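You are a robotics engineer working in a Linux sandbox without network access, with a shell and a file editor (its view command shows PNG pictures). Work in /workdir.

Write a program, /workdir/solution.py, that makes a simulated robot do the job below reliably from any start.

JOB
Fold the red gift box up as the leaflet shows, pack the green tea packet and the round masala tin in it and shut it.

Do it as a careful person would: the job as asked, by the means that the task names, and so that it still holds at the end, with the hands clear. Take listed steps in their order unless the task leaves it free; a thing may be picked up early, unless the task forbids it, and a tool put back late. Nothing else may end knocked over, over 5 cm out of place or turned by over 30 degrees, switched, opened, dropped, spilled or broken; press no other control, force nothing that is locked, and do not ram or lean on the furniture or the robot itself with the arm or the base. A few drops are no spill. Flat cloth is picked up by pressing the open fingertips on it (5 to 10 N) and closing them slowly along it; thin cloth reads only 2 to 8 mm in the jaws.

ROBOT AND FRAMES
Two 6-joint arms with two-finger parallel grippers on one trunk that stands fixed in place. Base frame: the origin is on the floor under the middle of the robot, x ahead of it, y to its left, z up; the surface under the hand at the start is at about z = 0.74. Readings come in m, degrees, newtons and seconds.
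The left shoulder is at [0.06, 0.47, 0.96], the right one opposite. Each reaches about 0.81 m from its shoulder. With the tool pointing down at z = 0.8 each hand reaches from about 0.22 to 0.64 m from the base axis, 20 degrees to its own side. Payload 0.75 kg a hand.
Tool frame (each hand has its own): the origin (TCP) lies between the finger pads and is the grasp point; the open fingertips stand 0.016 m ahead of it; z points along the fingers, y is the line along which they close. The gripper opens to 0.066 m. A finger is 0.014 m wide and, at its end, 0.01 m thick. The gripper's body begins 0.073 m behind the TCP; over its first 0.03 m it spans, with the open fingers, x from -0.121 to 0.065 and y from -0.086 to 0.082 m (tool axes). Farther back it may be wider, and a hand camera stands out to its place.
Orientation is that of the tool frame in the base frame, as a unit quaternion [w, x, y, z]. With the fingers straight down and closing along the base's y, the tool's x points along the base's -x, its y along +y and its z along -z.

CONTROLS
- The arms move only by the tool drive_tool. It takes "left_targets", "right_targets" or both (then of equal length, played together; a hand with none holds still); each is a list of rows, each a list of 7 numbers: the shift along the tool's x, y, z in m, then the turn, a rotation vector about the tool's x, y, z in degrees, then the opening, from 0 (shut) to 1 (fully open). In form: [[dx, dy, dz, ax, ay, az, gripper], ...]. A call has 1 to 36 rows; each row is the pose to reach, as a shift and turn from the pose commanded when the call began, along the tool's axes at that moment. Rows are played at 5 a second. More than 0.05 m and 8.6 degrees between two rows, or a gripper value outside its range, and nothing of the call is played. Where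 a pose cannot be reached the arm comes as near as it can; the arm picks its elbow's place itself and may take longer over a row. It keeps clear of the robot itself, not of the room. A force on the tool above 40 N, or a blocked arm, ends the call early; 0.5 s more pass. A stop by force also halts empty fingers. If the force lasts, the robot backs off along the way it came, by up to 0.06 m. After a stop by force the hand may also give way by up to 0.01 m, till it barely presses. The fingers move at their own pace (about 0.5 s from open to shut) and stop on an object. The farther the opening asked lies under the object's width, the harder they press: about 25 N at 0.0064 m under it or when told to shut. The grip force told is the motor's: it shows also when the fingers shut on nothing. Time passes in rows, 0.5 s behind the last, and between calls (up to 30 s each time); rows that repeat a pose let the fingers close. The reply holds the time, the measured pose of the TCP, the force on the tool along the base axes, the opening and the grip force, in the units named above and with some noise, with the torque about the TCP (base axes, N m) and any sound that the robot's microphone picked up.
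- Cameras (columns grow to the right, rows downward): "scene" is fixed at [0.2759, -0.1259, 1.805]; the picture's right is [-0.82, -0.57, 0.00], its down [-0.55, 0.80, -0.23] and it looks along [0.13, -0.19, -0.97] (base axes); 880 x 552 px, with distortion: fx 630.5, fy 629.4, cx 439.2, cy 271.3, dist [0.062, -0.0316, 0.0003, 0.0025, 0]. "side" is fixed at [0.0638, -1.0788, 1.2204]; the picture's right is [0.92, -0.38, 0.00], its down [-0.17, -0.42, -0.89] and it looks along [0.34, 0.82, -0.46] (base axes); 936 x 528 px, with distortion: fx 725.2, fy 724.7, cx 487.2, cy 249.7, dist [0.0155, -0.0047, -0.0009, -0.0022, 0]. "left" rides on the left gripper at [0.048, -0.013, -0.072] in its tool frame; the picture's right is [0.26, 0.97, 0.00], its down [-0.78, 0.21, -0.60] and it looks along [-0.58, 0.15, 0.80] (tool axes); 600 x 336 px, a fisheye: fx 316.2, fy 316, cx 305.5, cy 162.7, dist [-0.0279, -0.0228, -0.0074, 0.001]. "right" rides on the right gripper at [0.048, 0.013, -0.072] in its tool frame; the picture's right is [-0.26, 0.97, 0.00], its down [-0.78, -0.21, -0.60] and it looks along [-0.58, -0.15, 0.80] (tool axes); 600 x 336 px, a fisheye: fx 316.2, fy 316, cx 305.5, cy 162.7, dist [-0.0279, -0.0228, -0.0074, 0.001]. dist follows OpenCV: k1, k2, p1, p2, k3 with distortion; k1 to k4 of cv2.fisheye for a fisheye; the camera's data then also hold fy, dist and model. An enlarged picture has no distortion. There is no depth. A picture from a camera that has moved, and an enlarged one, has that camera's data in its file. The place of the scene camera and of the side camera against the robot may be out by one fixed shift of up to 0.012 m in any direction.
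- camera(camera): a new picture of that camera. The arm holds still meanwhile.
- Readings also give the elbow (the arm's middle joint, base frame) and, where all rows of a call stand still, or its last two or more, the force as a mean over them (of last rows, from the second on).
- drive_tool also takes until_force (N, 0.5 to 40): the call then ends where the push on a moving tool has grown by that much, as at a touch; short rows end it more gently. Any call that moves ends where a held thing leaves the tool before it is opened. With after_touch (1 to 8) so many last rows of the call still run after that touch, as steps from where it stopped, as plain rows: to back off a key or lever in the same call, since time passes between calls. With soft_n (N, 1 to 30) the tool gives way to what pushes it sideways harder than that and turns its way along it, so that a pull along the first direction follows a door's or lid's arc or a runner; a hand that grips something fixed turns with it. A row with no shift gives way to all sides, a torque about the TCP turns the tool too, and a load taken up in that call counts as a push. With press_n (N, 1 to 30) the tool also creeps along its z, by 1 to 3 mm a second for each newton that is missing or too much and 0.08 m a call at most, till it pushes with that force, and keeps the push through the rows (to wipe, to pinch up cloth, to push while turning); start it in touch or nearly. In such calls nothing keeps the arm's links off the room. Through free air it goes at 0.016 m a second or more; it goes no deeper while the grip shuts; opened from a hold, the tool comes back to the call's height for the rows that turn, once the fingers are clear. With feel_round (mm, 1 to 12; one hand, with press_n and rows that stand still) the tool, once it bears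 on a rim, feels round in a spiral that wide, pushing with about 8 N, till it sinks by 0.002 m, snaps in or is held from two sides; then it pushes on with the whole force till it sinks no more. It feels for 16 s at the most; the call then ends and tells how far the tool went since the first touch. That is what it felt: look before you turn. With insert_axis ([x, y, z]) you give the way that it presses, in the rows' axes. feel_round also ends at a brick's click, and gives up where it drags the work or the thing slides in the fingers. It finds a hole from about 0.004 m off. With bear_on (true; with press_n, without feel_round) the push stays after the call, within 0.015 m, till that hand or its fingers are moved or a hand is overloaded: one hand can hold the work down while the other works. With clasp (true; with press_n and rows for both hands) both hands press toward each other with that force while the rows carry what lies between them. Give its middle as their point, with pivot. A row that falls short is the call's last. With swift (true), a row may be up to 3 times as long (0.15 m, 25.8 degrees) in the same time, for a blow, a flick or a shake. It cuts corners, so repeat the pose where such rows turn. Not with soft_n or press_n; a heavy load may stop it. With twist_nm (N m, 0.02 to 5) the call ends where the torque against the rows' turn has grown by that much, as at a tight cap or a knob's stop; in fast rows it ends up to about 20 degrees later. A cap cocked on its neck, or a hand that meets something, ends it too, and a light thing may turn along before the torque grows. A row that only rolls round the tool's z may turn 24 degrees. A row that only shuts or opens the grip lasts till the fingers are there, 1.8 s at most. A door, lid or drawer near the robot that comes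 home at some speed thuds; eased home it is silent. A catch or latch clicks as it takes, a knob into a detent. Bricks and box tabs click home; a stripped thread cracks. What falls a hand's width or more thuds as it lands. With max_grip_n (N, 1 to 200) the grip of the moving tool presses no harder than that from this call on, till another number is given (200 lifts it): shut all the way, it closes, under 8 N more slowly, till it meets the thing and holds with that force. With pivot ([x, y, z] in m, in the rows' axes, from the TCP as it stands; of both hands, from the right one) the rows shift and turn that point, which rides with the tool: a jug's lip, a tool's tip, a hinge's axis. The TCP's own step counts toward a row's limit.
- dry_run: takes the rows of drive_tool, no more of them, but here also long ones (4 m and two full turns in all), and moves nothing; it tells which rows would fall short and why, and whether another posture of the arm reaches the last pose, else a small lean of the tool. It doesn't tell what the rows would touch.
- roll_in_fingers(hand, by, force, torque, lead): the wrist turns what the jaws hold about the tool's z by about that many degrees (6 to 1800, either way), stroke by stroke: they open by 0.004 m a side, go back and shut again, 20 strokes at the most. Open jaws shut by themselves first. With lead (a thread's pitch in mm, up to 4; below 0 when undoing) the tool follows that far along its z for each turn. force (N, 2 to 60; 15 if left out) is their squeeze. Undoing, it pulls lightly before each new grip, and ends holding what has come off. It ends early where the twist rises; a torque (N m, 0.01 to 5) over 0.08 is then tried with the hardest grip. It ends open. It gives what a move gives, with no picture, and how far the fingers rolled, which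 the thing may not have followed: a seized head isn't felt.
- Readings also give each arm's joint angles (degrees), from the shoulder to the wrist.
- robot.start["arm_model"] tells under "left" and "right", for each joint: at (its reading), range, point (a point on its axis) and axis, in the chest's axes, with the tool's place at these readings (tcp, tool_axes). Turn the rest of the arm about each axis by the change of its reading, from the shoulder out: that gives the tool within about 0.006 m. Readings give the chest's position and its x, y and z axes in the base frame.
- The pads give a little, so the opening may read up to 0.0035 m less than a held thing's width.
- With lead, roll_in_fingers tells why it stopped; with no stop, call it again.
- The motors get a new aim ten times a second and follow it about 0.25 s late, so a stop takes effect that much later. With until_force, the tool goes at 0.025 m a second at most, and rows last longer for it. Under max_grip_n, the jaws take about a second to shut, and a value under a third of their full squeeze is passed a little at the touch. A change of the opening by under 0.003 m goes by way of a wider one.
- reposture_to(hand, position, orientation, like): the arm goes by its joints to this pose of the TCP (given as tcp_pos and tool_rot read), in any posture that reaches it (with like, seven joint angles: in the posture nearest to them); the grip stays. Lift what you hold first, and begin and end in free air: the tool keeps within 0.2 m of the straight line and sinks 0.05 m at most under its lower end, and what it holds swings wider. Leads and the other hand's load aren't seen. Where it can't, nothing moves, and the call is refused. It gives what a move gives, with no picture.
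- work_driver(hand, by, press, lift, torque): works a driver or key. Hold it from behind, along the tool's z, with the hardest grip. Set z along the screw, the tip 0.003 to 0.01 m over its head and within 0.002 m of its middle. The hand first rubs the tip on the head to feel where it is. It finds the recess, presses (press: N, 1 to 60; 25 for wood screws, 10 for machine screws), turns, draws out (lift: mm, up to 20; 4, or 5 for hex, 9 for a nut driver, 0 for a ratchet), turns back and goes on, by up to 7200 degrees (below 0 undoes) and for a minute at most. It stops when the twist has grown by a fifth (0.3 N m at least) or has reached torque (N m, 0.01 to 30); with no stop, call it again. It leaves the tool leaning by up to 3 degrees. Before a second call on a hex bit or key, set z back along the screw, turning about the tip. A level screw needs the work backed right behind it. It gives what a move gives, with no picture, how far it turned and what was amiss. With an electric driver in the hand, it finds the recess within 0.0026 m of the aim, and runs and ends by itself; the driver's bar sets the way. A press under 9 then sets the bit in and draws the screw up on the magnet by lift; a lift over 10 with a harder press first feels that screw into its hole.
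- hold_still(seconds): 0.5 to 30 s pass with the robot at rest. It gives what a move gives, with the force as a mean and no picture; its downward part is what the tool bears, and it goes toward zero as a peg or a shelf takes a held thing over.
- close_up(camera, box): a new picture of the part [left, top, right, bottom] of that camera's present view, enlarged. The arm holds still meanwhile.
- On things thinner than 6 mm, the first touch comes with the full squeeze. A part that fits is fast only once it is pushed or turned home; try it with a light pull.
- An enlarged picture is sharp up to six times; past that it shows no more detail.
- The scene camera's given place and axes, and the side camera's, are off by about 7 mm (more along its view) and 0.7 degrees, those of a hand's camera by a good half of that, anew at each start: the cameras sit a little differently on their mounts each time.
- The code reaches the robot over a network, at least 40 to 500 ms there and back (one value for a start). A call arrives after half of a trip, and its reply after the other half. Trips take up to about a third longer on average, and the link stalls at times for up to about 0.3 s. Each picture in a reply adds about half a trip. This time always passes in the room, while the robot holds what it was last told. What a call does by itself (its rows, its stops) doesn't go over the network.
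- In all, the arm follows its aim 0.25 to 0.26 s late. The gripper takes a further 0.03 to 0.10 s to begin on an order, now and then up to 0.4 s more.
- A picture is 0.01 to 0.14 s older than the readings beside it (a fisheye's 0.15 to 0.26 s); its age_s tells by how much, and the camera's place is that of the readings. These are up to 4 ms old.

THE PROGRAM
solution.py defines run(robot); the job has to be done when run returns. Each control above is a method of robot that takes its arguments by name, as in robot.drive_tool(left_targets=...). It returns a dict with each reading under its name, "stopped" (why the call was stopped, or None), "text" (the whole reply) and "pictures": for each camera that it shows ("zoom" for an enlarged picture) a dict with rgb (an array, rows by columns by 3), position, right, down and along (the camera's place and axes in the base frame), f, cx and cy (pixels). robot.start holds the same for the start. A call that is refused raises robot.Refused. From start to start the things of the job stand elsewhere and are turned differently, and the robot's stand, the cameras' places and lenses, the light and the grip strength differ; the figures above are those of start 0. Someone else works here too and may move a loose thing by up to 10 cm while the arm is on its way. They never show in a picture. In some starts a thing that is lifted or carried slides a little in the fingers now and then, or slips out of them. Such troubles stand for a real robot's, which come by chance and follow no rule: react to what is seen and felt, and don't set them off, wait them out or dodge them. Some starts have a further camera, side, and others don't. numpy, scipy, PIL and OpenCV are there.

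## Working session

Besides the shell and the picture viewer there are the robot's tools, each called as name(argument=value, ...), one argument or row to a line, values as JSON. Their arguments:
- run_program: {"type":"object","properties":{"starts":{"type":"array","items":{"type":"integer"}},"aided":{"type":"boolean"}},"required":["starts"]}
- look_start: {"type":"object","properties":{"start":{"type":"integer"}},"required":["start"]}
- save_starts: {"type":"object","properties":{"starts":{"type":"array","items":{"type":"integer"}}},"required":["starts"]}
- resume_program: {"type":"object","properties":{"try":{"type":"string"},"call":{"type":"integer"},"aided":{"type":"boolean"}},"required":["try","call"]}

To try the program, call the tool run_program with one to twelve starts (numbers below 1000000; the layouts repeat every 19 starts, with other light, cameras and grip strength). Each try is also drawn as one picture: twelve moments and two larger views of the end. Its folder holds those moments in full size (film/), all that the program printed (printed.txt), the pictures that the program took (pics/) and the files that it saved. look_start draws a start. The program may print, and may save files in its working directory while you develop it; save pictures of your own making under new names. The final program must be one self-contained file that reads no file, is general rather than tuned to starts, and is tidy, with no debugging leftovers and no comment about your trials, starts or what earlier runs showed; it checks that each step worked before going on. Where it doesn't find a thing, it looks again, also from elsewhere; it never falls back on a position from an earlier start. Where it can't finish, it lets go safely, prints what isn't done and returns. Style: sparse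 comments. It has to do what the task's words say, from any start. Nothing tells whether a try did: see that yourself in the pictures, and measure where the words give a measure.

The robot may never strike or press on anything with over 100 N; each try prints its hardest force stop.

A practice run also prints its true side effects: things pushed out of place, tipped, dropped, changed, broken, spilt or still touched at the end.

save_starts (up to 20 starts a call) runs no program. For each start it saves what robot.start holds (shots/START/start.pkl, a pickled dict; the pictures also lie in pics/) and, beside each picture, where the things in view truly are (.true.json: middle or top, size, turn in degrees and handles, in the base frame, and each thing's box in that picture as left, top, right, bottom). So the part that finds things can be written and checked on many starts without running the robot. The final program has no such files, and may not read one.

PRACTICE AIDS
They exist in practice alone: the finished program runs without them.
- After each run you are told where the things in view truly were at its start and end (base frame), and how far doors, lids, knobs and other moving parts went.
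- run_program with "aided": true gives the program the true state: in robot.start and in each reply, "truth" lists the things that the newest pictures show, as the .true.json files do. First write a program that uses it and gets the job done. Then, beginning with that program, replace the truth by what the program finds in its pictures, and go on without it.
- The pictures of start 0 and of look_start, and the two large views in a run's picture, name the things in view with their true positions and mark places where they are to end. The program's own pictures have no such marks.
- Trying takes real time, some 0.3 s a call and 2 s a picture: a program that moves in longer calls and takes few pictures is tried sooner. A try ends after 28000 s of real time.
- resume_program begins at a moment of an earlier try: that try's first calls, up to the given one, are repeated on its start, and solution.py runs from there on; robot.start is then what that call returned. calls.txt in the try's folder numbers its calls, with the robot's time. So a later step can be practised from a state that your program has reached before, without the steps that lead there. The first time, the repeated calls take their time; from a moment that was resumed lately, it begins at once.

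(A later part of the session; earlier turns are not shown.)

```bash
cd /workdir && cat src/h_job.py
```

```text
WORK = V(0.39, -0.14)
WALL_PLACES = {"front": (0.38, -0.14, -60), "back": (0.35, -0.15, -104)}


def side_options(s, outers, bends, share):
    return [{("outer", s): outer, ("rim", s): share * bend, ("inner", s): (1 - share) * bend} for outer in outers for bend in bends]


def side_paths(s):
    return [inner_flap(s).path(), back_ear_path(s), front_ear_path(s), raise_side_path(s), break_rim_path(s), roll_side_path(s), prop_path(s)]


class Job(Worker):
    """Each step tells True if its work is done; else it makes one move toward that and looks at the outcome."""

    def __init__(self, robot):
        super().__init__(robot)
        self.breaks = {1: 0, -1: 0}

    def get_ready(self, hand):
        if hand in self.calibrated:
            return True
        if self.room.board is None:
            view = self.eyes.view("scene", self.eyes.scene)
            self.room.board = find_board(view, red_middle(view))
            for name, arm in self.arm.items():
                self.body.repose(name, arm.aim)
        self.calibrate(hand)

    def clear_place(self):
        for name in THINGS:
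            if name not in self.room.things and not self.carrying:
                self.find_thing(name)
        near = [name for name, at in self.room.things.items() if np.linalg.norm(at[:2] - WORK) < 0.225]
        if not near and not self.carrying:
            return True
        self.set_aside(near[0] if near else None)

    def lift_flap(self, flaps, angle, *outcome):
        flap, = self.reach("right", Flap.path, [(flap,) for flap in flaps])
        self.expect(*outcome)
        arm, length = self.arm["right"], flap.length
        inset, lean, push = min(9, (66 - length * cosd(angle)) / 2 + 1.5), -2.2 if angle < 7 else -0.6, 19
        self.go("right", [flap.pose(inset, lean, 66, up=9)], 0.02)
        self.body.settle("right")
        self.go("right", [flap.pose(inset, lean, 66, n, up) for n, up in ((0, 2), (push / 3, 0.5), (push, 0), (push, 0))], 0.004)
        # The tool rocks till the pinning finger bears enough of a load that the squeeze can't make slip.
        for k in range(8):
            pinned = k > 0 and (lean > -1 or arm.torque @ place(self.at)[1] @ flap.axis < 0.15)
            if pinned and (arm.force[2] > 18.5 or push >= 30):
                break
            lean, push = lean + 0.25 * (not pinned), min(push + 0.7 * (21.5 - arm.force[2]) * (k > 0), 30)
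            self.go("right", [flap.pose(inset, lean, 66, push)])
        self.go("right", [flap.pose(inset, lean, 66, push, 0, length * cosd(angle) + inset - 10)] * 4, limit=10)
        inset = np.clip(1000 * arm.width + 1 - length * cosd(angle), 0, 14)

        a = np.arange(angle, 90)
        x, z = inset + 10 + length * cosd(a), length * sind(a) - 1
        up = z[0] * cosd(lean) - x[0] * sind(lean)
        leans, widths, rows = np.degrees(np.arctan2(z, x) - np.arcsin(up / np.hypot(x, z))), np.sqrt(x * x + z * z - up * up) - 10, []
        # The edge creeps off the fingertip, so the lift is brisk.
        for lean in np.linspace(lean, flap.lean, 8)[1:]:
            width = np.interp(lean, leans, widths)
            rows.append(flap.pose(inset, lean, width, np.interp(lean, (8, 40), (0.9 * push, 14.5)), 0, max(width - 11, 0)))
        self.body.move(turn=8, right=self.world(rows))
        self.wait(1.5)
        free = [flap.pose(inset, lean, *w) for w in ((width, 5), (width / 2 + 33, 5), (66, 5), (66, 0, 5), (66, 0, 10))]
        self.go("right", free + [backed(free[-1], 20), backed(free[-1], 40)], limit=200)

    def lift_ear(self, wall, s):
        ear = wall + " ear", s
        self.lift_flap(ear_flaps(wall, s), self.angle(ear), {ear: 25}, between(ear, 0, 60))
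        self.look(focus=(90 * s, 70 * END[wall], 15))

    def wall_teams(self, wall, angles):
        """The sides from which the wall can be raised, whether their ears are lifted yet, and the paths that each takes."""
        angle, ears = angles.get(wall, 0), {s: angles.get((wall + " ear", s), 0) for s in ((1, -1) if wall == "front" else (1,))}
        sides = [s for s in ears if ears[s] > max(6, ears.get(-s, 0)) and angle < 20] or list(ears)
        lifted = [angle >= 20 or ears[s] > 22 for s in sides]
        return sides, lifted, [[("right", [end_wall_path(wall, s, angle, ears[s] if up else 32)])]
                               + [("right", [flap.path() for flap in ear_flaps(wall, s)])] * (not up) for s, up in zip(sides, lifted)]

    def make_handle(self):
        """Pressing on the flat blank doesn't turn it, so an ear is lifted by which it can be taken to the next work."""
        if has_handle(self.angles):
            return True
        ears, choices = [("front", 1), ("back", 1), ("front", -1)], []
        for wall, s in [(wall, s) for wall, s in ears if self.angle((wall + " ear", s)) > 6] or ears:
            team = [("right", [flap.path() for flap in ear_flaps(wall, s)]), ("right", ear_grips(wall, s, 30))]
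            choices += [(cost, wall, s, station, team) for cost, station, _ in good_stations(self.room, self.at, self.angles, [team], None)[:1]]
        for _, wall, s, station, team in sorted(choices, key=lambda choice: choice[0]):
            lifted = {(wall + " ear", s): 30}
            try:
                plan_station(self.room, station, lifted, self.wall_teams("front", lifted)[2], WALL_PLACES["front"])
            except NoRoom:
                continue
            self.bring([team])
            return self.lift_ear(wall, s)
        raise NoRoom("no ear is in reach")

    def raise_wall(self, wall):
        """A lifted ear serves as the handle."""
        angle = self.angle(wall)
        if angle > 80:
            return True
        sides, lifted, teams = self.wall_teams(wall, self.angles)
        k = self.bring(teams, WALL_PLACES[wall])
        s = sides[k]
        if not lifted[k]:
            return self.lift_ear(wall, s)
        ear = wall + " ear", s
        path = self.enter("right", end_wall_path, (wall, s, angle, self.angle(ear)))
        self.expect({wall: 85, ear: 0}, between(wall, 0, 100, 2), between(ear, -24, 60, 4))
        self.go("right", path["shut"], 0.004)
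        self.body.move(turn=5, right=self.world(path["bend"]))
        self.wait(6)
        self.go("right", path["ease"] + path["leave"])
        self.look(focus=(60 * s, 50 * END[wall], 30))

    def bend(self, s):
        return self.angle(("rim", s)) + self.angle(("inner", s))

    def to_side(self, s, stage):
        """A place for this stage of a side, and if there is one for the stages that follow it. The left hand holds the box."""
        paths, near = side_paths(s)[stage:3 if stage < 3 and s > 0 else None], (0.37, -0.14, -98) if s > 0 else (0.39, -0.14, 85)
        team = [("right", [paths[0]]), ("left", holds(-s, self.angles))]
        if self.holding and (self.held_from == s or team_margin(self.room, team[:1], self.at[None], self.angles)[0] < 0.5):
            self.let_go()
            self.look()
        if not self.holding:
            try:
                self.bring([team + [("right", [path]) for path in paths[1:]]], near)
            except NoRoom:
                self.bring([team], near)
        if stage:
            self.hold("left", -s)

    def crease_side(self, s):
        bend = self.bend(s)
        if bend > 17:
            return True
        self.let_go()
        self.to_side(s, 0)
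        self.lift_flap([inner_flap(s)], bend, {("rim", s): 2, ("inner", s): 17}, side_options(s, [0], range(0, 49, 3), 0.1))
        self.look(focus=(150 * s, 0, 10))

    def fold_ear(self, wall, s):
        ear = wall + " ear", s
        if self.angle(ear) > 79:
            return True
        self.to_side(s, 1 if wall == "back" else 2)
        path = self.enter("right", back_ear_path if wall == "back" else front_ear_path, (s, self.angle(ear) - 4), step=0.015)
        self.expect({ear: 87}, between(wall, 68, 100, 2), between(ear, -9, 111))
        self.go("right", path.get("shut", []) + path["bend"], 0.008)
        self.wait(5)
        self.go("right", path["ease"] + path["leave"], 0.015)
        self.look(focus=(70 * s, 0, 30))

    def raise_side(self, s):
        self.to_side(s, 3)
        bend = self.bend(s)
        path = self.enter("right", raise_side_path, (s, self.angle(("outer", s)), bend))
        self.body.settle("right")
        self.expect({("outer", s): 42}, side_options(s, range(0, 71, 6), bend + V(-6, 0, 6, 12, 20, 30), 0.1))
        self.go("right", path["raise"], 0.008)
        self.wait(2)
        self.go("right", path["leave"], 0.015)

    def break_rim(self, s):
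        self.to_side(s, 4)
        path = self.enter("right", break_rim_path, (s, self.angle(("outer", s)), self.bend(s)))
        self.body.settle("right")
        self.expect({("outer", s): 47, ("rim", s): 45, ("inner", s): 22}, side_options(s, range(20, 71, 5), range(20, 110, 8), 0.65))
        for leg in ("bend", "raise"):
            self.go("right", path[leg], 0.008)
            self.wait(3)
        self.go("right", path["leave"], 0.012)

    def prop_back(self, s):
        self.to_side(s, 5)
        path = self.enter("right", prop_path, (s, lid_offset(self.angles, 126)))
        self.expect({"back": 85}, between("back", 70, 96, 2))
        self.go("right", path["push"], 0.003)
        self.go("right", path["leave"])

    def roll_over(self, s):
        self.to_side(s, 5)
        arm, clicks = self.arm["right"], self.body.clicks
        path, top = self.enter("right", roll_side_path, (s, self.angle(("outer", s)), self.bend(s))), press_side_path(s)
        self.expect(rolled_side(s), side_options(s, range(36, 77, 8), range(40, 150, 12), 0.42) + side_options(s, [90], [180], 0.5))
        self.go("right", path["roll"], 0.006)
        self.go("right", path["squeeze"], limit=22)
        # The gripping pads slide down, which drags the inner wall's tabs into their slots.
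        height = arm.pose()[0][2]
        for push in range(10, 56, 9):
            self.go("right", pushed(path["squeeze"][-1], push, push), limit=15)
            if arm.force[2] > 27 or arm.pose()[0][2] < height - 0.005:
                break
        self.go("right", pushed(path["squeeze"][-1], push / 2, 0))
        self.go("right", path["leave"], 0.02, 200)
        if self.body.clicks >= clicks + 2:
            self.unsure.clear()
            return
        self.go("right", top["enter"][:1] * 3 + top["enter"][1:], 0.02)
        self.body.settle("right", tol=0.001)
        self.go("right", top["press"], 0.003)
        self.go("right", top["leave"], 0.012)

    def roll_side(self, s):
        outer, bend = self.angle(("outer", s)), self.bend(s)
        if is_rolled(self.angles, s):
            return True
        if outer < 22:
            self.raise_side(s)
        elif self.breaks[s] < (bend < 55) + (bend < 75):
            self.break_rim(s)
            self.breaks[s] += 1
        else:
            if self.angle("back") < 83:
                self.prop_back(s)
            self.roll_over(s)
        self.look(focus=(85 * s, 0, 40))

    def grasps(self, name, leans):
        """Per hand that reaches the thing, its best way to pick it up: (hand, turn, lean, flip), the best first."""
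        found, points = [], np.vstack([self.box_points()[::2], self.room.thing_points(name)])
        for hand in HANDS:
            ways = [(min(margin, 14) - 0.2 * abs(lean - leans[0]) - 4 * flip + 9 * (hand in self.calibrated), hand, turn, lean, flip)
                    for lean in leans for turn in range(0, 360, 30 if name == TIN else 180)
                    for flip, margin in enumerate(self.room.margin(hand, pick_path(name, turn, lean), self.room.things[name][None], points=points)[0]) if margin > 1]
            found += [max(ways)] if ways else []
        return [way[1:] for way in sorted(found, reverse=True)]

    def has(self, hand, name):
        return abs(1000 * self.arm[hand].width - (54.5 if name == TIN else 50.5)) < 5

    def pick(self, name, hand, turn, lean, flip):
        path, near = pick_path(name, turn, lean), self.room.things[name]
        self.travel_to(hand, path["enter"][0], flip, near)
        self.wait()
        at, score = find_thing(self.eyes.view(hand), name, near, 42)
        at[2] = near[2] + (at[2] - near[2] + 90) % 180 - 90 if name == TEA else near[2]
        if score < 0.4:
            return self.find_thing(name)
        self.room.things[name] = at
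        if distance(at, near) > 20:
            return
        self.go(hand, path["enter"][:2], 0.02, at=at)
        self.body.settle(hand, tol=0.001)
        self.go(hand, path["enter"][2:] * 2, 0.008, at=at)
        self.go(hand, opened(path["enter"][-1], 30, *[0] * 6), limit=16, at=at)
        del self.room.things[name]
        self.carrying[hand] = name, turn, lean
        self.go(hand, path["leave"], 0.015, at=at)
        self.check_load()

    def check_load(self):
        for hand, (name, _, _) in list(self.carrying.items()):
            if not self.has(hand, name):
                del self.carrying[hand]
                raise Trouble("the %s is not in the hand" % name)

    def set_down(self, hand, path, at=None):
        above, near, end = path["enter"]
        self.go(hand, [above, near], 0.012, at=at)
        self.body.settle(hand, tol=0.001)
        self.go(hand, [end, end], 0.005, at=at)
        del self.carrying[hand]
        self.go(hand, [end] * 4 + path["leave"], 0.012, 200, at)

    def get_at(self, name):
        """Rakes a thing in that lies too far out, or else slides the box away from it."""
        at, points = self.room.things[name], np.vstack([self.box_points()[::2], self.room.thing_points(name)])
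        hand = min(HANDS, key=lambda hand: np.linalg.norm((at - self.arm[hand].shoulder)[:2]))
        out = (at - self.arm[hand].shoulder)[:2]
        for aside in (0, 20, -20, 40, -40) if np.linalg.norm(out) > 0.57 else ():
            ground = V(*at[:2], np.degrees(np.arctan2(out[1], out[0])) + aside)
            length = np.clip(1000 * (np.linalg.norm(out) - 0.55) / cosd(aside), 35, 110)
            extent, end = to_local(ground, thing_corners(name, at))[:, 0].max(), to_world(ground, -length * X)
            for path in (rake_path(extent, length, lean) for lean in (30, 40, 50)):
                if self.room.off_board(end) < -28 and self.room.margin(hand, path, ground[None], points=points)[0, 0] > 1:
                    self.travel_to(hand, path["enter"][0], False, ground)
                    self.body.settle(hand, tol=0.0015)
                    self.go(hand, path["enter"] + path["pull"] + path["leave"], 0.008, at=ground)
                    return self.find_thing(name)
        slide = self.plan([[]], self.at + 0.15 * unit((self.at - at) * (1, 1, 0)))[1]
        if slide is None:
            raise Trouble("no hand reaches the %s" % name)
        self.slide(*slide)

    def set_aside(self, name):
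        """Lays the thing, or the one in a hand, on a free part of the board from where it can be packed."""
        if not self.carrying:
            grasps = self.grasps(name, (15, 0, 30, 40))
            if not grasps:
                return self.get_at(name)
            self.pick(name, *grasps[0])
        for hand, (name, turn, lean) in list(self.carrying.items()):
            grid = np.stack(np.meshgrid(np.arange(-375, 376, 30), np.arange(-165, 166, 33), 0), -1).reshape(-1, 3)
            spots, points = to_world(self.room.board, grid)[:, :2], np.vstack([self.box_points()[::3], self.room.thing_points()])
            free = cKDTree(points[:, :2]).query(spots)[0]
            sight = np.linspace(np.insert(spots, 2, BOARD_Z, 1), self.eyes.pose("scene")[0], 40, axis=1)[:, 1:]
            spots = np.array([(*spot, yaw) for spot in spots[(free > 0.072) & (self.room.open_air(sight) > 20)] for yaw in range(0, 360, 30)])
            path, flip = pick_path(name, turn, lean), int(self.arm[hand].aim[4] < 0)
            margin = self.room.margin(hand, path, spots, points=points)[:, flip]
            box_at_work = [(*(WORK + 0.13 * V(cosd(a), sind(a))), z) for a in range(0, 360, 30) for z in (0.8, 0.89, 0.97)]
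            points = np.vstack([box_at_work, self.room.thing_points()])
            later = np.max([self.room.margin(hand, pick_path(name, t, LEAN[name]), spots, points=points).max(-1) for t in (0, 180)], 0)
            margin = np.minimum(margin, later)
            if margin.max() < 2:
                raise Trouble("there is no free place for the %s" % name)
            spot = spots[(np.minimum(margin, 10) + 120 * np.minimum(np.linalg.norm(spots[:, :2] - WORK, axis=1), 0.42) - 99 * (margin < 2)).argmax()]
            self.travel_to(hand, path["enter"][0], flip, spot)
            self.check_load()
            self.set_down(hand, path, spot)
            self.room.things[name] = spot
            self.park(hand)
            self.check_things()

    def find_packed(self, name, views, near):
        at, score = max((find_thing(view, name, self.in_world(near), 54, 2) for view in views), key=lambda found: found[1])
        if score > 0.35 and (np.abs(self.in_box(at)[:2]) < (62, 36)).all():
            self.packed[name] = self.in_box(at)
        else:
            self.packed.pop(name, None)

    def pack(self, name):
        if name in self.packed:
            return True
        self.let_go()
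        s = -1 if TIN in self.packed and self.packed[TIN][0] < 0 else 1
        middle = berth(name, s)

        def team(hand):
            return [(hand, [path]) for path in [pack_path(name, middle)] + [nudge_path(s, *middle[:2])] * (name == TIN)]

        if self.carrying and team_margin(self.room, team(*self.carrying), self.at[None], self.angles)[0] < 0:
            return self.set_aside(name)
        if not self.carrying:
            if name not in self.room.things:
                self.find_thing(name)
                if (np.abs(self.in_box(self.room.things[name])[:2]) < (62, 36)).all():
                    self.packed[name] = self.in_box(self.room.things.pop(name))
                    return None
            hands = [grasp[0] for grasp in self.grasps(name, [LEAN[name]])]
            if not hands:
                return self.set_aside(name)
            hand = hands[self.bring([team(hand) for hand in hands])]
            self.park(partner(hand))
            for grasp in self.grasps(name, [LEAN[name]]):
                if grasp[0] == hand:
                    self.pick(name, *grasp)
        for hand in list(self.carrying):
            self.reach(hand, pack_path, [(name, middle)])
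            self.check_load()
            at, score = find_thing(self.eyes.view(hand), name, self.in_world(middle), 18, 88)
            slip = (self.in_box(at) - middle)[:2] * (score > 0.4)
            self.set_down(hand, pack_path(name, middle[:2] - slip * (0, 1)))
            self.find_packed(name, self.look(hand, (0, 0, 0)), middle)

    def make_room(self):
        """Pushes the tin to one side of the box, so that the packet can lie beside it."""
        if TEA in self.packed or TIN not in self.packed or abs(self.packed[TIN][0]) > 35:
            return True
        x, y, _ = self.packed[TIN]
        variant = -1 if x < 0 else 1, x, np.clip(y, -10, 18)
        hand = HANDS[self.bring([[(hand, [nudge_path(*variant)])] for hand in HANDS])]
        self.park(partner(hand))
        path = self.enter(hand, nudge_path, variant)
        self.go(hand, path["push"], 0.004)
        self.go(hand, path["leave"], 0.012)
        self.find_packed(TIN, self.look(hand, (0, 0, 0)), V(40 * variant[0], y, 0))

    def fold_wing(self, s):
        wing = "wing", s
        if self.angle(wing) > 85:
            return True

        def sweep():
            return wing_path(s, lid_offset(self.angles, 112))

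        self.let_go()
        hand = HANDS[self.bring([[(hand, [sweep()]), (partner(hand), holds(-s, self.angles))] for hand in HANDS])]
        self.hold(partner(hand), -s)
        path = self.enter(hand, sweep, step=0.015)
        self.expect({wing: 91}, between(wing, -9, 120))
        self.go(hand, path["bend"], 0.008)
        self.wait(5)
        self.go(hand, path["ease"] + path["leave"], 0.012)
        self.let_go()
        self.look(hand, (40 * s, 40, 100))

    def wings_in(self):
        return all(self.fold_wing(s) for s in (-1, 1))

    def lid_paths(self, *makes):
        return [[("right", [make(sign, self.angle("back"), self.angle("lid")) for sign in (1, -1)]) for make in makes]]

    def on_lid(self, make):
        return self.enter("right", lambda sign: make(sign, self.angle("back"), self.angle("lid"), self.angle("tuck")), (1,), (-1,))

    def fold_tuck(self):
        if self.angle("tuck") > 38:
            return True
        self.park("left")
        self.bring(self.lid_paths(tuck_path, shut_path), (0.41, -0.14, -88))
        if not self.wings_in():
            return None
        path = self.on_lid(tuck_path)
        self.expect({"tuck": 47}, between("tuck", -6, 90))
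        self.go("right", path["shut"] + path["bend"])
        self.wait(4)
        self.go("right", path["ease"] + path["leave"])
        self.look(focus=(0, 30, 110))

    def shut_lid(self):
        if self.angle("back") + self.angle("lid") > 176:
            return True
        if self.angle("lid") < 20 and not (self.wings_in() and self.fold_tuck()):
            return None
        self.bring(self.lid_paths(shut_path), (0.41, -0.14, -88), 0.5)
        path = self.on_lid(shut_path)
        self.expect({"lid": 90, "tuck": 90, "back": 90}, between("lid", -9, 96), between("tuck", 30, 130, 5))
        self.go("right", path["fold"], 0.005)
        self.body.settle("right", tol=0.0015)
        self.go("right", path["carry"], 0.012)
        self.go("right", path["press"], 0.012)
        self.wait(4)
        self.go("right", path["leave"], 0.01)
        self.look(focus=(0, 0, 50))

    def hands_off(self):
        for hand in sorted(set(HANDS) - set(self.carrying), key=lambda hand: hand in self.holding):
            try:
                self.let_go() if hand in self.holding else self.withdraw(hand)
            except (Trouble, self.robot.Refused):
                self.holding.pop(hand, None)

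    def achieve(self, step, *args, moves=10):
        """Repeats a step till its work is done. After trouble the hands let go and the box is looked at anew."""
        lost, reason = False, "it didn't come out right"
        for _ in range(moves):
            try:
                if lost and self.calibrated:
                    self.look("left" if "right" in self.carrying else "right")
                    self.check_load()
                lost = False
                if step(*args):
                    return
            except (Trouble, self.robot.Refused) as trouble:
                lost, reason = True, str(trouble)
                self.hands_off()
        raise Trouble(reason)

    def steps(self):
        return [
            ("finding the box and the things", self.get_ready, "right"),
            ("clearing a place", self.clear_place),
            ("laying the blank in reach", self.get_ready, "left"),
            ("lifting an ear", self.make_handle),
            ("the front wall", self.raise_wall, "front"),
            ("the back wall", self.raise_wall, "back"),
            *[step for s in (1, -1) for step in (("creasing a side", self.crease_side, s), ("a back ear", self.fold_ear, "back", s), ("a front ear", self.fold_ear, "front", s))],
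            ("the left side wall", self.roll_side, -1),
            ("the right side wall", self.roll_side, 1),
            ("packing the tin", self.pack, TIN),
            ("making room for the tea", self.make_room),
            ("packing the tea", self.pack, TEA),
            ("the left wing", self.fold_wing, -1),
            ("the right wing", self.fold_wing, 1),
            ("the tuck flap", self.fold_tuck),
            ("shutting the lid", self.shut_lid),
        ]

    def finish(self):
        self.hands_off()
        for move in [lambda: self.set_aside(None)] * bool(self.carrying) + [lambda: self.park("left"), lambda: self.park("right")]:
            try:
                move()
            except (Trouble, self.robot.Refused) as trouble:
                print("While clearing away:", trouble)

    def work(self, first=0):
        steps = self.steps()
        for k, (_, step, *args) in list(enumerate(steps))[first:]:
            try:
                self.achieve(step, *args)
            except Trouble as trouble:
                print("Stopped: %s. Not done: %s." % (trouble, ", ".join(dict.fromkeys(step[0] for step in steps[k:]))))
                break
        self.finish()
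```

```bash
cd /workdir && cat src/g_worker.py
```

```text
def partner(hand):
    return HANDS[hand == "left"]


def thing_corners(name, at, height=0):
    outline = np.array(THINGS[name]) * 1.1
    return to_world(at, np.vstack([np.insert(outline, 2, height + z, 1) for z in (0, 17)]))


class Worker:
    """Moves the hands about the box and keeps track of it."""

    def __init__(self, robot):
        self.robot, self.body = robot, Body(robot)
        self.arm, self.eyes = self.body.arm, Eyes(robot, self.body)
        self.room = Room(self.arm)
        self.at, self.angles, self.unsure, self.held_from = None, {}, [], 0
        self.holding, self.carrying, self.packed, self.calibrated = {}, {}, {}, set()

    def angle(self, name):
        return self.angles.get(name, 0)

    def expect(self, angles, *unsure):
        """The angles that the next move should leave, and the options among which the next look is to choose."""
        self.angles.update(angles)
        self.unsure += unsure

    def wait(self, seconds=0.5):
        self.body.take(self.robot.hold_still(seconds=seconds))

    def world(self, points, at=None):
        origin, B = place(self.at if at is None else at)
        return [(origin + B @ p / 1000, B @ R, None if g is None else g / 1000, -n * Z if np.isscalar(n) else B @ n) for p, R, g, n in points]

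    def go(self, hand, points, step=0.035, limit=None, at=None):
        points = [opened(point, 0)[0] for point in points] if hand in self.carrying else points
        self.body.move(step=step, limit=limit, **{hand: self.world(points, at)})

    def box_points(self):
        return to_world(self.at, dots(self.angles))

    def obstacles(self, hand):
        other = self.arm[partner(hand)]
        p, R, joints, _ = other.links(other.aim)
        blocks = gripper(other.width * 1000)
        points = [p + np.r_[corners(blocks), blocks.mean(1)] @ R.T / 1000, np.linspace(joints[2], joints[4], 8) - 0.03 * Z, self.room.thing_points()]
        return np.vstack(points + ([] if self.at is None else [self.box_points()]))

    def travel(self, hand, goal, opening=None):
        arm, load = self.arm[hand], self.carrying.get(hand, [None])[0]
        blocks = gripper(1000 * max(opening or 0, arm.width), load)
        nodes, rows = self.room.route(hand, goal, blocks, self.obstacles(hand)), []
        arm.bias = 0.3 * arm.bias
        for a, b in zip(nodes, nodes[1:]):
            if a[4] * b[4] < 0:
                if rows:
                    self.body.play({hand: rows})
                self.body.repose(hand, b)
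                rows = []
                continue
            p, R = arm.fk(np.linspace(a, b, 21))
            turn = np.degrees(np.arccos(np.clip(((R[1:] * R[:-1]).sum((1, 2)) - 1) / 2, -1, 1)))
            n = int(20 * max(np.linalg.norm(np.diff(p, axis=0), axis=1).max() / 0.04, turn.max() / 7.5) * (1.3 if load else 1)) + 1
            rows += [(q, arm.grip, 0 * Z) for q in np.linspace(a, b, n + 1)[1:]]
        rows.append((goal, arm.grip, 0 * Z))
        if opening is not None and not load:
            rows[len(rows) // 2:] = [(q, opening, push) for q, _, push in rows[len(rows) // 2:]]
        self.body.play({hand: rows}, None if load else 200)

    def travel_to(self, hand, point, flip, at=None):
        p, R, opening, _ = self.world([point], at)[0]
        self.travel(hand, self.arm[hand].ik(p, R, flip)[0], opening)

    def park(self, hand):
        arm = self.arm[hand]
        p = V(0.3, 0.42 if hand == "left" else -0.47, 1.0)
        q = arm.ik(p, rot(Z, 40 if hand == "left" else -40) @ DOWN, False)[0]
        if np.abs(q - arm.aim).max() > 0.1:
            self.travel(hand, q)

    def withdraw(self, hand):
        """Opens the hand where it is and draws it back."""
        arm = self.arm[hand]
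        p, R = arm.pose()
        if self.room.clearance(arm, arm.aim, gripper(1000 * arm.width), self.obstacles(hand))[0] > 25 and p[2] > BOARD_Z + 0.04:
            return
        opening = min(max(arm.width + 0.008, 0.024), OPEN)
        self.body.play({hand: [(arm.q + arm.offset, arm.grip, 0 * Z)] * 2})
        self.body.move(step=0.012, limit=200, **{hand: [(p + 0.002 * Z, R, g) for g in (opening / 2 + arm.width / 2, opening, opening)]})
        for away in (Z - R[:, 2], -R[:, 2], Z):
            try:
                return self.body.move(step=0.015, **{hand: [(p + 0.07 * unit(away), R)]})
            except Trouble:
                continue

    def postures(self, hand, targets, far):
        """Of random postures that aim the hand's camera at the targets from these distances, the clear ones."""
        arm, rng = self.arm[hand], np.random.default_rng(len(far))
        roll, bearing, tilt, flip = rng.random((4, len(far)))
        R = about(2, 2 * np.pi * bearing) @ about(1, np.radians(58) * tilt) @ about(2, 2 * np.pi * roll) @ DOWN
        eye = self.eyes.mount[hand][0]
        ray = R @ unit(-eye * (0.8, 1, 1))
        p = targets - ray * far[:, None] - R @ eye
        q, room = arm.ik(p, R, flip < 0.25)
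        ok = np.flatnonzero((room > 0.1) & (np.abs(q[:, 4]) > 0.35) & (p[:, 2] > 0.82) & (ray[:, 2] < -0.5))[:350]
        gap, outline = self.room.clearance(arm, q[ok], gripper(66), self.obstacles(hand)[::3])
        ok = ok[(gap > 38) & (outline[..., 2].min(-1) > 0.8)]
        return q[ok], far[ok]

    def viewpoints(self, hand, count):
        """A tour of postures, as unlike as can be, from which the hand's camera sees the blank."""
        arm, (far, aside) = self.arm[hand], np.random.default_rng(0).random((2, 3000))
        targets = to_world(self.at, V(0, 60, 0)) + aside[:, None] * 0.1 * unit((arm.shoulder - place(self.at)[0]) * (1, 1, 0))
        q, far = self.postures(hand, targets, 0.2 + 0.25 * far ** 2)
        q, chosen = q[far <= np.percentile(far, 55)] if len(q) > 40 else q, [arm.aim]
        for k in range(min(count, len(q))):
            unlike = np.linalg.norm((q[:, None] - chosen) * (3, 3, 3, 1, 1.5, 0.7), axis=-1).min(1)
            chosen.append(q[(unlike * ((q[:, 4] < 0) == (hand == "right" and k >= count - 2))).argmax()])
        tour = [chosen.pop(0)]
        while chosen:
            tour.append(chosen.pop(np.argmin([np.abs(c - tour[-1]).max() + 9 * (c[4] * tour[-1][4] < 0) for c in chosen])))
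        return tour[1:]

    def lookout(self, hand, focus, elsewhere):
        """A posture from which the hand's camera sees this point of the box and that leaves the scene camera its view."""
        arm, target = self.arm[hand], to_world(self.at, V(*focus))
        q, far = self.postures(hand, target, np.linspace(0.21, 0.42, 2500 + elsewhere)[np.random.default_rng(0).permutation(2500)])
        if not len(q):
            return arm.aim
        p, R, joints, _ = arm.links(q)
        eye, scene = to_local(self.at, p + R @ self.eyes.mount[hand][0]) - focus, self.eyes.pose("scene")[0]
        blocks = gripper(66)
        body = np.concatenate([p[:, None] + np.r_[corners(blocks), blocks.mean(1)] @ np.swapaxes(R, 1, 2) / 1000,
                               np.linspace(joints[:, 2], joints[:, 4], 12, axis=1)], 1)

        def shadow(points):
            return ((points - scene) / (points - scene)[..., 2:])[..., :2]

        hidden = (cKDTree(shadow(self.box_points())).query(shadow(body), distance_upper_bound=0.02)[0] < 1).mean(1)
        way = np.abs((q - arm.aim) * (2, 2, 2, 1, 1, 1)).max(1) + 2 * (q[:, 4] * arm.aim[4] < 0)
        bearing = eye / np.linalg.norm(eye, axis=1)[:, None]
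        behind = np.maximum(bearing[:, 1] + 0.25, 0) * (self.angle("back") > 45)
        cost = 2.5 * hidden + 6 * far + 3 * behind + 3 * np.abs(bearing[:, 2] - 0.78) + (-0.3 if elsewhere else 0.35) * way
        return q[cost.argmin()]

    def views(self, *hands, whole=False):
        self.wait()
        things = [thing_corners(name, at) for name, at in self.room.things.items()]
        things += [thing_corners(name, self.in_world(at), 2) for name, at in self.packed.items()]
        for hand, (name, _, _) in self.carrying.items():
            p, R = self.arm[hand].pose()
            things.append(p + corners(gripper(64, name)[-1:]) @ R.T / 1000)
        scene = self.eyes.view("scene", things=things) if whole else self.eyes.zoom(self.box_points(), things)
        return [scene] + [self.eyes.view(hand, things=things) for hand in hands]

    def in_world(self, local):
        return V(*to_world(self.at, V(*local[:2], 0))[0, :2], self.at[2] + local[2])

    def in_box(self, at):
        return V(*to_local(self.at, place(at)[0])[0, :2], at[2] - self.at[2])

    def believe(self, fit):
        self.at, self.angles, self.unsure = fit.at, {**fit.angles, **dict.fromkeys(fit.locked(), 90)}, []

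    def look(self, hand="right", focus=(0, 0, 30)):
        """Finds the box's place and angles anew: near where it was, else all round, else from elsewhere."""
        unsure = self.unsure + [between("lid", self.angle("lid") - 10, self.angle("lid") + 10, 2)] * bool(self.angle("back") > 20)
        for tries in range(4):
            if tries == 2 and partner(hand) not in self.holding:
                self.park(partner(hand))
            self.travel(hand, self.lookout(hand, focus, tries // 2), OPEN)
            views = self.views(hand)
            fit = track(views, self.at, self.angles, unsure, 35)
            if fit.holds() and any(fit.leads[next(iter(options[0]))] < 6 for options in self.unsure):
                self.travel(hand, self.lookout(hand, focus, 1), OPEN)
                views += self.views(hand)
                fit = track(views, fit.at, self.angles, unsure, 10)
            if fit.holds():
                self.believe(fit)
                return views
            fit = track(self.views(whole=True) + views[1:2], self.at, self.angles, unsure, 130)
            if fit.holds():
                self.at = fit.at
        raise Trouble("the box doesn't look as it should")

    def glance(self, hand):
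        """A last look from where the hand stands, before it touches the box."""
        views = self.views(hand)
        fit = Fit(views, self.at, self.angles)
        fit.refine({name: 1.5 for name in self.angles}, (10, 7, 5, 3.5, 2.5, 2), slack=3)
        if not fit.holds(25):
            raise Trouble("the box has moved")
        self.believe(fit)
        return views

    def reach(self, hand, make, variants=((),)):
        """Takes the hand to the start of the best of the paths make(*variant), and gives that variant."""
        margins = np.array([self.room.margin(hand, make(*variant), self.at[None], tall_points(self.angles))[0] for variant in variants])
        merit = np.minimum(margins, 12) - 0.2 * np.arange(len(variants))[:, None] - 2.0 * ((self.arm[hand].aim[4] < 0) != V(0, 1))
        k, flip = np.unravel_index((merit - 99 * (margins < 0)).argmax(), merit.shape)
        if margins[k, flip] < -1:
            raise Trouble("the %s hand doesn't reach the box" % hand)
        self.travel_to(hand, key_poses(make(*variants[k]))[0], flip)
        self.glance(hand)
        self.go(hand, key_poses(make(*variants[k]))[:1])
        self.body.settle(hand, tol=0.0012)
        return variants[k]

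    def enter(self, hand, make, *variants, step=0.012):
        """Reaches the best path, follows it to the box, and gives the path."""
        path = make(*self.reach(hand, make, variants or ((),)))
        self.go(hand, path["enter"][1:], step)
        return path

    def hold(self, hand, s):
        if hand not in self.holding:
            self.park(partner(hand))
            paths = holds(s, self.angles)
            path = self.enter(hand, lambda path: path, *[(path,) for path in paths])
            self.body.settle(hand, tol=0.0015, tries=1 + (self.angle(("outer", s)) < 10))
            self.holding[hand], self.held_from = self.world(path["leave"]), s
            self.go(hand, path["hold"], 0.004)

    def let_go(self):
        for hand in list(self.holding):
            self.body.move(step=0.015, **{hand: self.holding.pop(hand)})
            self.park(hand)

    def slide(self, hand, path, flip, way):
        self.park(partner(hand))
        self.travel_to(hand, path["enter"][0], flip)
        self.glance(hand)
        way = way + (self.at - way[0]) * np.linspace(1, 0, len(way))[:, None]
        self.go(hand, path["enter"][:1])
        self.body.settle(hand, tol=0.0015, tries=2)
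        self.go(hand, path["enter"][1:], 0.012)
        self.go(hand, path["hold"], 0.004, 15)
        held, flat = path["hold"][-1], not has_handle(self.angles)
        count = int(distance(way[1:], way[:-1]).sum() / (7 if flat else 13)) + 2
        rows = np.array([np.interp(np.linspace(0, 1, count), np.linspace(0, 1, len(way)), column) for column in way.T]).T
        points = [self.world([held if flat else raised(held, 2)], at)[0] for at in rows]
        # A pressed blank drags on the board, and the arm must lead by that force.
        points = [(*b[:3], b[3] - 0.3 * b[3][2] * (b[0] - a[0]) / (np.linalg.norm(b[0] - a[0]) + 1e-4)) for a, b in zip(points, points[1:])]
        try:
            self.body.move(**{hand: points + points[-1:]})
        finally:
            p, R = self.arm[hand].pose()
            self.at = rows[1 + np.argmin([np.linalg.norm(point[0] - p) + 0.1 * np.linalg.norm(point[1] - R) for point in points])]
        self.go(hand, path["leave"], 0.015, 200)
        if hand == "left":
            self.park(hand)
        self.look()

    def plan(self, teams, near):
        self.check_things()
        return plan_station(self.room, self.at, self.angles, teams, near)

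    def bring(self, teams, near=None, spare=3):
        """Slides the box to where one of the teams of hands can do its work, and tells which."""
        for slides in range(5):
            margins = [team_margin(self.room, team, self.at[None], self.angles)[0] for team in teams]
            if max(margins) > (0.5 if slides else spare) and self.room.standing(self.at[None], self.angles, 12)[0] > -15:
                return int(np.argmax(np.minimum(margins, 6)))
            team, slide = self.plan(teams, near)
            if slide is None:
                return team
            self.slide(*slide)
        raise Trouble("the box doesn't stay where it is slid")

    def find_blank(self):
        self.wait()
        view = self.eyes.view("scene")
        fit = Fit([view], red_middle(view) * (1, 1, 0), {})
        fit.search(130, 180, 13)
        fit.search(15, 6, 5)
        fit.refine({})
        if not fit.holds(100):
            raise Trouble("the flat box is not in sight")
        self.believe(fit)
        return view

    def find_thing(self, name):
        """Looks all over the board and round it, first by the scene camera and then by the hands' cameras."""
        self.room.things.pop(name, None)
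        for camera in ("scene", *HANDS):
            for hand in set(HANDS) - set(self.holding):
                self.park(hand)
            self.wait()
            view = self.eyes.view(camera)
            for _ in range(3 if camera == "scene" else 1):
                at, score = find_thing(view, name, self.room.board, 480)
                view.hide(thing_corners(name, at))
                if camera == "scene":
                    at, score = find_thing(self.eyes.zoom(to_world(at, V((-60, -60, 17), (60, 60, 17)))), name, at, 24)
                if score > 0.45:
                    self.room.things[name] = at
                    return
        raise Trouble("the %s is not in sight" % name)

    def check_things(self):
        """Sees whether the loose things still lie where they did."""
        view = self.eyes.view("scene") if self.room.things else None
        for name, near in list(self.room.things.items()):
            at, score = find_thing(view, name, near, 120)
            if score > 0.4:
                self.room.things[name] = at
            elif view.sample(view.free, to_world(near, V(0, 0, 17)))[0] > 0.5:
                self.find_thing(name)

    def calibrate(self, hand):
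        """Learns the hand's joint offsets and its camera's place from views of the flat blank."""
        eyes = self.eyes
        self.park(partner(hand))
        self.park(hand)
        self.find_blank()
        first, good = len(eyes.sightings), 0
        eyes.places.append(self.at)
        eyes.sight("scene", eyes.zoom(self.box_points()))
        for q in self.viewpoints(hand, 15 if hand == "right" else 11):
            self.travel(hand, q, OPEN)
            self.wait()
            if eyes.sight(hand, eyes.view(hand)):
                good += 1
                if good in (1, 3):
                    eyes.adjust()
        eyes.adjust()
        self.park(hand)
        view = self.find_blank()
        if good < 5 or distance(self.at, eyes.places[-1]) > 5:
            del eyes.sightings[first:]
            eyes.adjust()
        else:
            self.calibrated.add(hand)
        self.room.board = find_board(view, self.room.board)
```

```bash
cd /workdir && cat src/z_dev.py && cat src/f_eyes.py
```

```text
import time, pickle, traceback, os
np.set_printoptions(precision=3,suppress=True,linewidth=200)
LOG=open('log.txt','a')
def note(*a): print(*a,file=LOG,flush=True)
TN={'front':'front wall','back':'back wall','lid':'lid','tuck':'tuck flap'}
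for _s,_w in ((1,'right'),(-1,'left')):
    for _k,_v in (('front ear','front ear'),('back ear','back ear'),('wing','lid wing'),('outer','outer wall'),('rim','wall top'),('inner','inner wall')): TN[_k,_s]=_w+' '+_v
def short(n): return n[0] if isinstance(n,str) else ''.join(w[0] for w in n[0].split())+'+-'[n[1]<0]
class Spy:
    def __init__(s,robot):
        s._r=robot; s.start=robot.start; s.Refused=robot.Refused; s.n=0; s.T={}; s.clock=0; s.upd(robot.start); s.trace=open('trace.txt','a')
    def upd(s,r):
        s.clock=r.get('clock',s.clock)
        for t in r.get('truth') or []: s.T[t['name'].replace('red gift box','').strip()]=dict(t,n=s.n)
    def angles(s,since=-1): return {k:s.T[v]['now'] for k,v in TN.items() if v in s.T and s.T[v]['n']>=since}
    def told(s,since=-1): return ' '.join('%s%.0f'%(short(k),a) for k,a in s.angles(since).items() if abs(a)>1.5)
    def __getattr__(s,k):
        f=getattr(s._r,k)
        def g(**a):
            try: r=f(**a)
            except s.Refused as e: note('  REFUSED',s.n,k,str(e)[:150]); raise
            s.n+=1; s.upd(r)
            if r.get('stopped'): note('  STOP',s.n,r['stopped'][:110])
            for m in re.findall(r'heard:.*|.*out of reach.*',r['text']): note('  TEXT',s.n,m[:170])
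            if k in('drive_tool','hold_still'):
                h='left' if 'left_targets' in a else 'right'; b=s.T.get('',{})
                print(s.n,'%.0f'%s.clock,h[0] if k=='drive_tool' else '.',len(a.get(h+'_targets',[])),'F',*np.round(r[h+'_ft_force']).astype(int),'w%.1f/%.0f'%(r[h+'_grip_width']*1000,r[h+'_grip_force']),'z%.1f'%(r[h+'_tcp_pos'][2]*1000-762),s.told(s.n),*([b['centre'][:2],b['yaw'],'tilt%d'%b['tilt'] if b['tilt'] else ''] if b.get('n')==s.n else []),file=s.trace,flush=True)
            return r
        return g
    def at(s,n=''): t=s.T[n]; return V(*t['centre'][:2],t['yaw'])
def dump(name,obj): pickle.dump(obj,open(name+'.pkl','wb'))
def pack_view(v): return dict(pic={**v.picture,'rgb':cv2.imencode('.png',v.picture['rgb'])[1]},eye=v.eye,R=v.R,slack=v.slack,free=cv2.imencode('.png',v.free.astype(np.uint8))[1],grey=v.grey)
AID=True; STOP_AFTER=99; MAXFAIL=4; MAXT=2000
class Halt(BaseException): pass
_holds=Fit.holds; _find=find_thing; DEV=None
def dev_holds(fit,least=60):
    ok=_holds(fit,least); d=DEV
    if d.mode:
        f,n=(c.sum() for c in fit.score()); d.count='%d/%d%s'%(f,n,'' if ok else ' NOHOLD')
        if not ok and not AID: note('  ',d.mode,d.robot.n,d.count)
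        return ok or AID
    return ok
Fit.holds=dev_holds
def find_thing(view,name,near,span,height=0):
    at,score=_find(view,name,near,span,height); d=DEV; e=''
    if name in d.robot.T and d.frame:
        t=d.true(name); e=np.round((at-t)*(1000,1000,1),1); e[2]=(e[2]+90)%180-90 if name==TEA else 0
    note('   thing',d.robot.n,name[6:9],span,height,'score %.2f'%score,'err',e)
    if span<100: dump('thing%04d'%d.robot.n+('z' if view.slack[0]>1 else ''),dict(view=pack_view(view),name=name,near=near,span=span,height=height,true=d.true(name) if len(e) else None))
    return at,score
class Dev(Job):
    mode=None; frame=None; index=0; fails=0
    def true(s,n=''):
        a,b=s.frame; t=s.robot.at(n); return V(*(b[:2]+(rot(Z,b[2]-a[2])@V(*(t-a)[:2],0))[:2]),t[2]+b[2]-a[2])
    def calibrate(s,hand):
        super().calibrate(hand)
        if '' in s.robot.T: s.frame=(s.robot.at(),s.eyes.places[-1].copy())
        note(' calib',hand,len(s.eyes.sightings),s.calibrated,np.degrees(s.arm[hand].offset).round(1),(s.eyes.fix[hand][:3]*1000).round(1))
    def views(s,*a,**k):
        s.since=s.robot.n+2; v=super().views(*a,**k); R=s.robot
        dump('look%04d'%R.n,dict(mode=s.mode,views=[pack_view(x) for x in v],at=s.at,angles=dict(s.angles),unsure=s.unsure,true=s.true() if s.frame else None,tangles=R.angles(),fresh=list(R.angles(s.since)),step=s.index)); return v
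    def look(s,*a,**k):
        s.mode='look'
        try: return super().look(*a,**k)
        finally: s.mode=None
    def glance(s,*a):
        s.mode='glance'
        try: return super().glance(*a)
        finally: s.mode=None
    def believe(s,fit):
        R=s.robot
        if s.mode and s.frame:
            t=s.true(); e=np.r_[to_local(t,place(fit.at)[0])[0,:2],turn_between(t[2],fit.at[2])]; fresh=R.angles(s.since)
            bad={k:fit.angles.get(k,0)-a for k,a in fresh.items() if abs(fit.angles.get(k,0)-a)>3}
            fix=AID and (np.hypot(*e[:2])>3.5 or abs(e[2])>1.5 or any(abs(x)>7 for k,x in bad.items() if k[0] not in('rim','inner')) or any(abs(bad.get(('rim',u),0)+bad.get(('inner',u),0))>9 for u in(1,-1)))
            note('  ',s.mode,R.n,'t%.0f'%R.clock,s.count,'e',*e.round(1),*['%s%+.0f'%(short(k),x) for k,x in bad.items()],'FIXED' if fix else '',('| '+R.told()) if s.mode=='look' else '')
            if fix:
                if np.hypot(*e[:2])>3.5 or abs(e[2])>1.5: fit.at=V(*t[:2],fit.at[2]-e[2])
                fit.angles.update({k:a for k,a in fresh.items() if k in fit.angles or abs(a)>3})
        elif s.mode: note('  ',s.mode,R.n,'t%.0f'%R.clock,s.count,fit.at,*['%s%.0f'%(short(k),a) for k,a in fit.angles.items() if abs(a)>1.5 and s.mode=='look'])
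        super().believe(fit)
    def slide(s,h,path,flip,way):
        note('  slide',s.robot.n,h,path['hold'][-1][0].round(),flip,way[0],way[-1]); super().slide(h,path,flip,way)
        note('  slid off by',np.round((s.at-way[-1])*(1000,1000,1),1))
    def parts(s): return dict(job=s,body=s.body,eyes=s.eyes,room=s.room,**s.arm)
    def save(s):
        skip=('robot','body','eyes','room','arm','arms','reply','scene')
        dump('state%04d'%s.robot.n,dict({k:{a:b for a,b in o.__dict__.items() if a not in skip} for k,o in s.parts().items()},n=s.robot.n,T=s.robot.T))
    def achieve(s,step,*args,**k):
        s.index=[i for i,x in enumerate(s.steps()) if x[1]==step and tuple(x[2:])==args][0]
        if s.index>STOP_AFTER: raise Halt
        def logged(*a):
            if s.robot.clock>MAXT: raise Halt
            s.save(); note('STEP',s.index,step.__name__,*a,'call',s.robot.n,'t%.0f'%s.robot.clock)
            try: return step(*a)
            except (Trouble,s.robot.Refused) as e:
                note('  TROUBLE',s.robot.n,e,[f.name for f in traceback.extract_tb(e.__traceback__)][1:6]); s.fails+=1
                if s.fails>MAXFAIL: raise Halt
                raise
        return super().achieve(logged,*args,moves=7)
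def dev_run(robot,states=None,shift=0):
    global DEV
    robot=Spy(robot)
    if 'pictures' in robot.start and len(robot.start['pictures'])>2: dump('start',robot.start); DEV=d=Dev(robot)
    else:
        f=states if isinstance(states,str) else min(states,key=lambda f:np.abs(pickle.load(open('/workdir/runs/'+f+'.pkl','rb'))['right']['told'][0]-Arm(robot.start,'right').told[0]).sum())
        S=pickle.load(open('/workdir/runs/'+f+'.pkl','rb')); now=robot.start; robot.start=pickle.load(open('/workdir/runs/'+f.split('/')[0]+'/start.pkl','rb')); dump('start',robot.start)
        DEV=d=Dev(robot)
        for k,o in d.parts().items(): o.__dict__.update(S[k])
        d.index+=shift; d.fails=0; robot.n=S['n']; robot.T=S['T']; robot.upd(now); d.body.take(now); note('RESUMED',f)
    try: d.work(d.index)
    except Halt: note('HALT')
    except Exception: note(traceback.format_exc())
    note('END',robot.n,'t%.0f'%robot.clock,robot.told())
def warm(robot):
    """Fresh start with the calibration of an earlier run of the same start."""
    global DEV
    import glob
    robot=Spy(robot); dump('start',robot.start)
    f=[f for f in sorted(glob.glob('/workdir/calib/*.pkl')) if np.abs(np.array(pickle.load(open(f,'rb'))['key'])-robot.start['pictures']['scene']['position']).max()<1e-4][0]
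    S=pickle.load(open(f,'rb')); DEV=d=Dev(robot); note('WARM',f)
    d.eyes.__dict__.update(S['eyes']); d.room.board=S['room']['board']; d.calibrated=S['job']['calibrated']; d.frame=S['job'].get('frame')
    for h,arm in d.arm.items(): arm.offset=S[h]['offset']; arm.sync(); d.body.repose(h,arm.aim)
    d.park('left'); d.park('right'); d.find_blank()
    return d
def graft(robot,run,calib,index,prep=None):
    """Goes on from a moment of an old try, with the angles taken from the truth."""
    global DEV
    robot=Spy(robot); now=robot.start; robot.start=pickle.load(open('/workdir/runs/'+run+'/start.pkl','rb')); dump('start',robot.start)
    S=pickle.load(open('/workdir/calib/%d.pkl'%calib,'rb')); DEV=d=Dev(robot); note('GRAFT')
    d.eyes.__dict__.update(S['eyes']); d.room.board=S['room']['board']; d.calibrated=S['job']['calibrated']; d.frame=S['job'].get('frame')
    d.body.take(now)
    try:
        for h,arm in d.arm.items(): arm.offset=S[h]['offset']; arm.sync(); arm.grip=arm.width
        for h,arm in d.arm.items():
            p,R=arm.pose(); d.body.move(step=.01,**{h:[(p+.07*Z,R)]})
        for h,arm in d.arm.items(): d.body.repose(h,arm.aim)
        for c in ('scene','left','right'): robot.camera(camera=c)
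        d.at=d.true(); d.angles=robot.angles(); note(d.at,robot.told())
        d.park('left'); d.park('right')
        for name in THINGS: d.find_thing(name)
        d.look(); d.work(index)
    except Halt: note('HALT')
    except Exception: note(traceback.format_exc())
    note('END',robot.n,'t%.0f'%robot.clock,robot.told())


class Eyes:
    """The cameras, with their places and the arms' joint offsets learned from views of the flat blank."""

    def __init__(self, robot, body):
        self.robot, self.body, self.scene = robot, body, robot.start["pictures"]["scene"]
        self.grey = {name: balance(picture["rgb"]) for name, picture in robot.start["pictures"].items()}
        self.fix = {name: np.zeros(6) for name in (*HANDS, "scene")}
        self.mount, self.sightings, self.places = {}, [], []
        for hand in HANDS:
            (p, R), (eye, C) = body.arm[hand].told, given_pose(robot.start["pictures"][hand])
            self.mount[hand] = (eye - p) @ R, R.T @ C

    def pose(self, camera, q=None, picture=None):
        fix = self.fix[camera]
        if camera == "scene":
            eye, C = given_pose(picture or self.scene)
            return eye + fix[:3], exp(fix[3:]) @ C
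        arm, (eye, C) = self.body.arm[camera], self.mount[camera]
        p, R = arm.fk((arm.q if q is None else q) + arm.offset)
        return p + R @ (eye + fix[:3]), R @ exp(fix[3:]) @ C

    def view(self, camera, picture=None, things=()):
        """A view in which the arms and the things, given as sets of points, are left out."""
        picture = picture or self.robot.camera(camera=camera)["pictures"][camera]
        view = View(picture, *self.pose(camera, picture=picture), self.grey[camera], (1.5, 0.2) if camera == "scene" else (0.7, 0.25))
        parts = list(things)
        for hand, arm in self.body.arm.items():
            p, R, joints, _ = arm.links(arm.q + arm.offset)
            if hand != camera:
                parts += list(p + corners(gripper(arm.width * 1000)).reshape(-1, 8, 3) @ R.T / 1000)
            if camera == "scene":
                ball = 0.035 * np.r_[np.eye(3), -np.eye(3)]
                parts += [np.r_[a + ball, b + ball] for a, b in (joints[1:3], joints[[2, 4]])]
        for part in parts:
            if ((part - view.eye) @ view.R[:, 2]).min() > 0.02:
                view.hide(part)
        view.done_hiding()
        return view

    def zoom(self, points, things=()):
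        """The scene camera's view, enlarged to these points."""
        whole = View({**self.scene, "rgb": self.scene["rgb"][:4, :4]}, *self.pose("scene"), self.grey["scene"], None)
        uv, size = whole.pixels(points), V(*self.scene["rgb"].shape[1::-1])
        half = size * np.clip(((np.ptp(uv, axis=0) + 50) / size).max(), 0.2, 1) / 2
        middle = np.clip((uv.min(0) + uv.max(0)) / 2, half, size - half)
        box = [int(v) for v in (*(middle - half), *(middle + half))]
        return self.view("scene", self.robot.close_up(camera="scene", box=box)["pictures"]["zoom"], things)

    def sight(self, camera, view):
        """Records where the camera stands against the flat blank at its latest place, if that shows well enough."""
        view.slack = (15, 3)
        fit = Fit([view], self.places[-1], {})
        fit.search(48, 9, 8)
        fit.refine({}, (14, 10, 7, 5, 3.5, 2.5, 2, 2), slack=0.001)
        if not fit.holds():
            return False
        origin, B = place(fit.at)
        origin, B = origin + B @ fit.drift[0, :3] / 1000, B @ exp(np.radians(fit.drift[0, 3:]))
        spread = 3 * fit.doubt[3:, 3:] + np.diag(np.repeat((0.3, 0.1) if camera == "scene" else (0.8, 0.2), 3) ** 2)
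        q = None if camera == "scene" else self.body.arm[camera].q
        turn = view.R.T @ self.pose(camera, q)[1]
        self.sightings.append((len(self.places) - 1, camera, q, (view.eye - origin) @ B, B.T @ view.R @ turn, np.linalg.inv(np.linalg.cholesky(spread))))
        return True

    def adjust(self):
        """Fits the blank's places, the cameras' places and the joint offsets to all sightings."""
        arms, places = self.body.arm, np.array(self.places)
        prior = np.r_[np.tile(np.r_[np.radians([1, 1.5, 1.5, 2.5, 2.5, 2.5]), [0.003] * 3, np.radians([0.3] * 3)], 2), [0.009] * 3, np.radians([0.5] * 3)]

        def apply(x):
            for k, hand in enumerate(HANDS):
                arms[hand].offset, self.fix[hand] = (x[:30] * prior)[12 * k:12 * k + 12].reshape(2, 6)
            self.fix["scene"] = x[24:30] * prior[24:]
            return places + x[30:].reshape(-1, 3) * (0.01, 0.01, 1)

        def residuals(x):
            origin, B = place(apply(x))
            rows = [x[:30], 0.01 * x[30:]]
            for k, camera, q, eye, C, weight in self.sightings:
                p, R = self.pose(camera, q)
                r = weight @ np.r_[(p - R @ C.T @ eye - origin[k]) @ B[k] * 1000, np.degrees(log(B[k].T @ R @ C.T))]
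                rows.append(r / (1 + r @ r / 40) ** 0.25)
            return np.concatenate(rows)

        before = {hand: arm.offset for hand, arm in arms.items()}
        start = np.r_[np.concatenate([np.r_[arms[h].offset, self.fix[h]] for h in HANDS] + [self.fix["scene"]]) / prior, 0 * places.ravel()]
        self.places = list(apply(least_squares(residuals, start, ftol=1e-4).x))
        for hand, arm in arms.items():
            arm.aim = arm.aim + arm.offset - before[hand]
```

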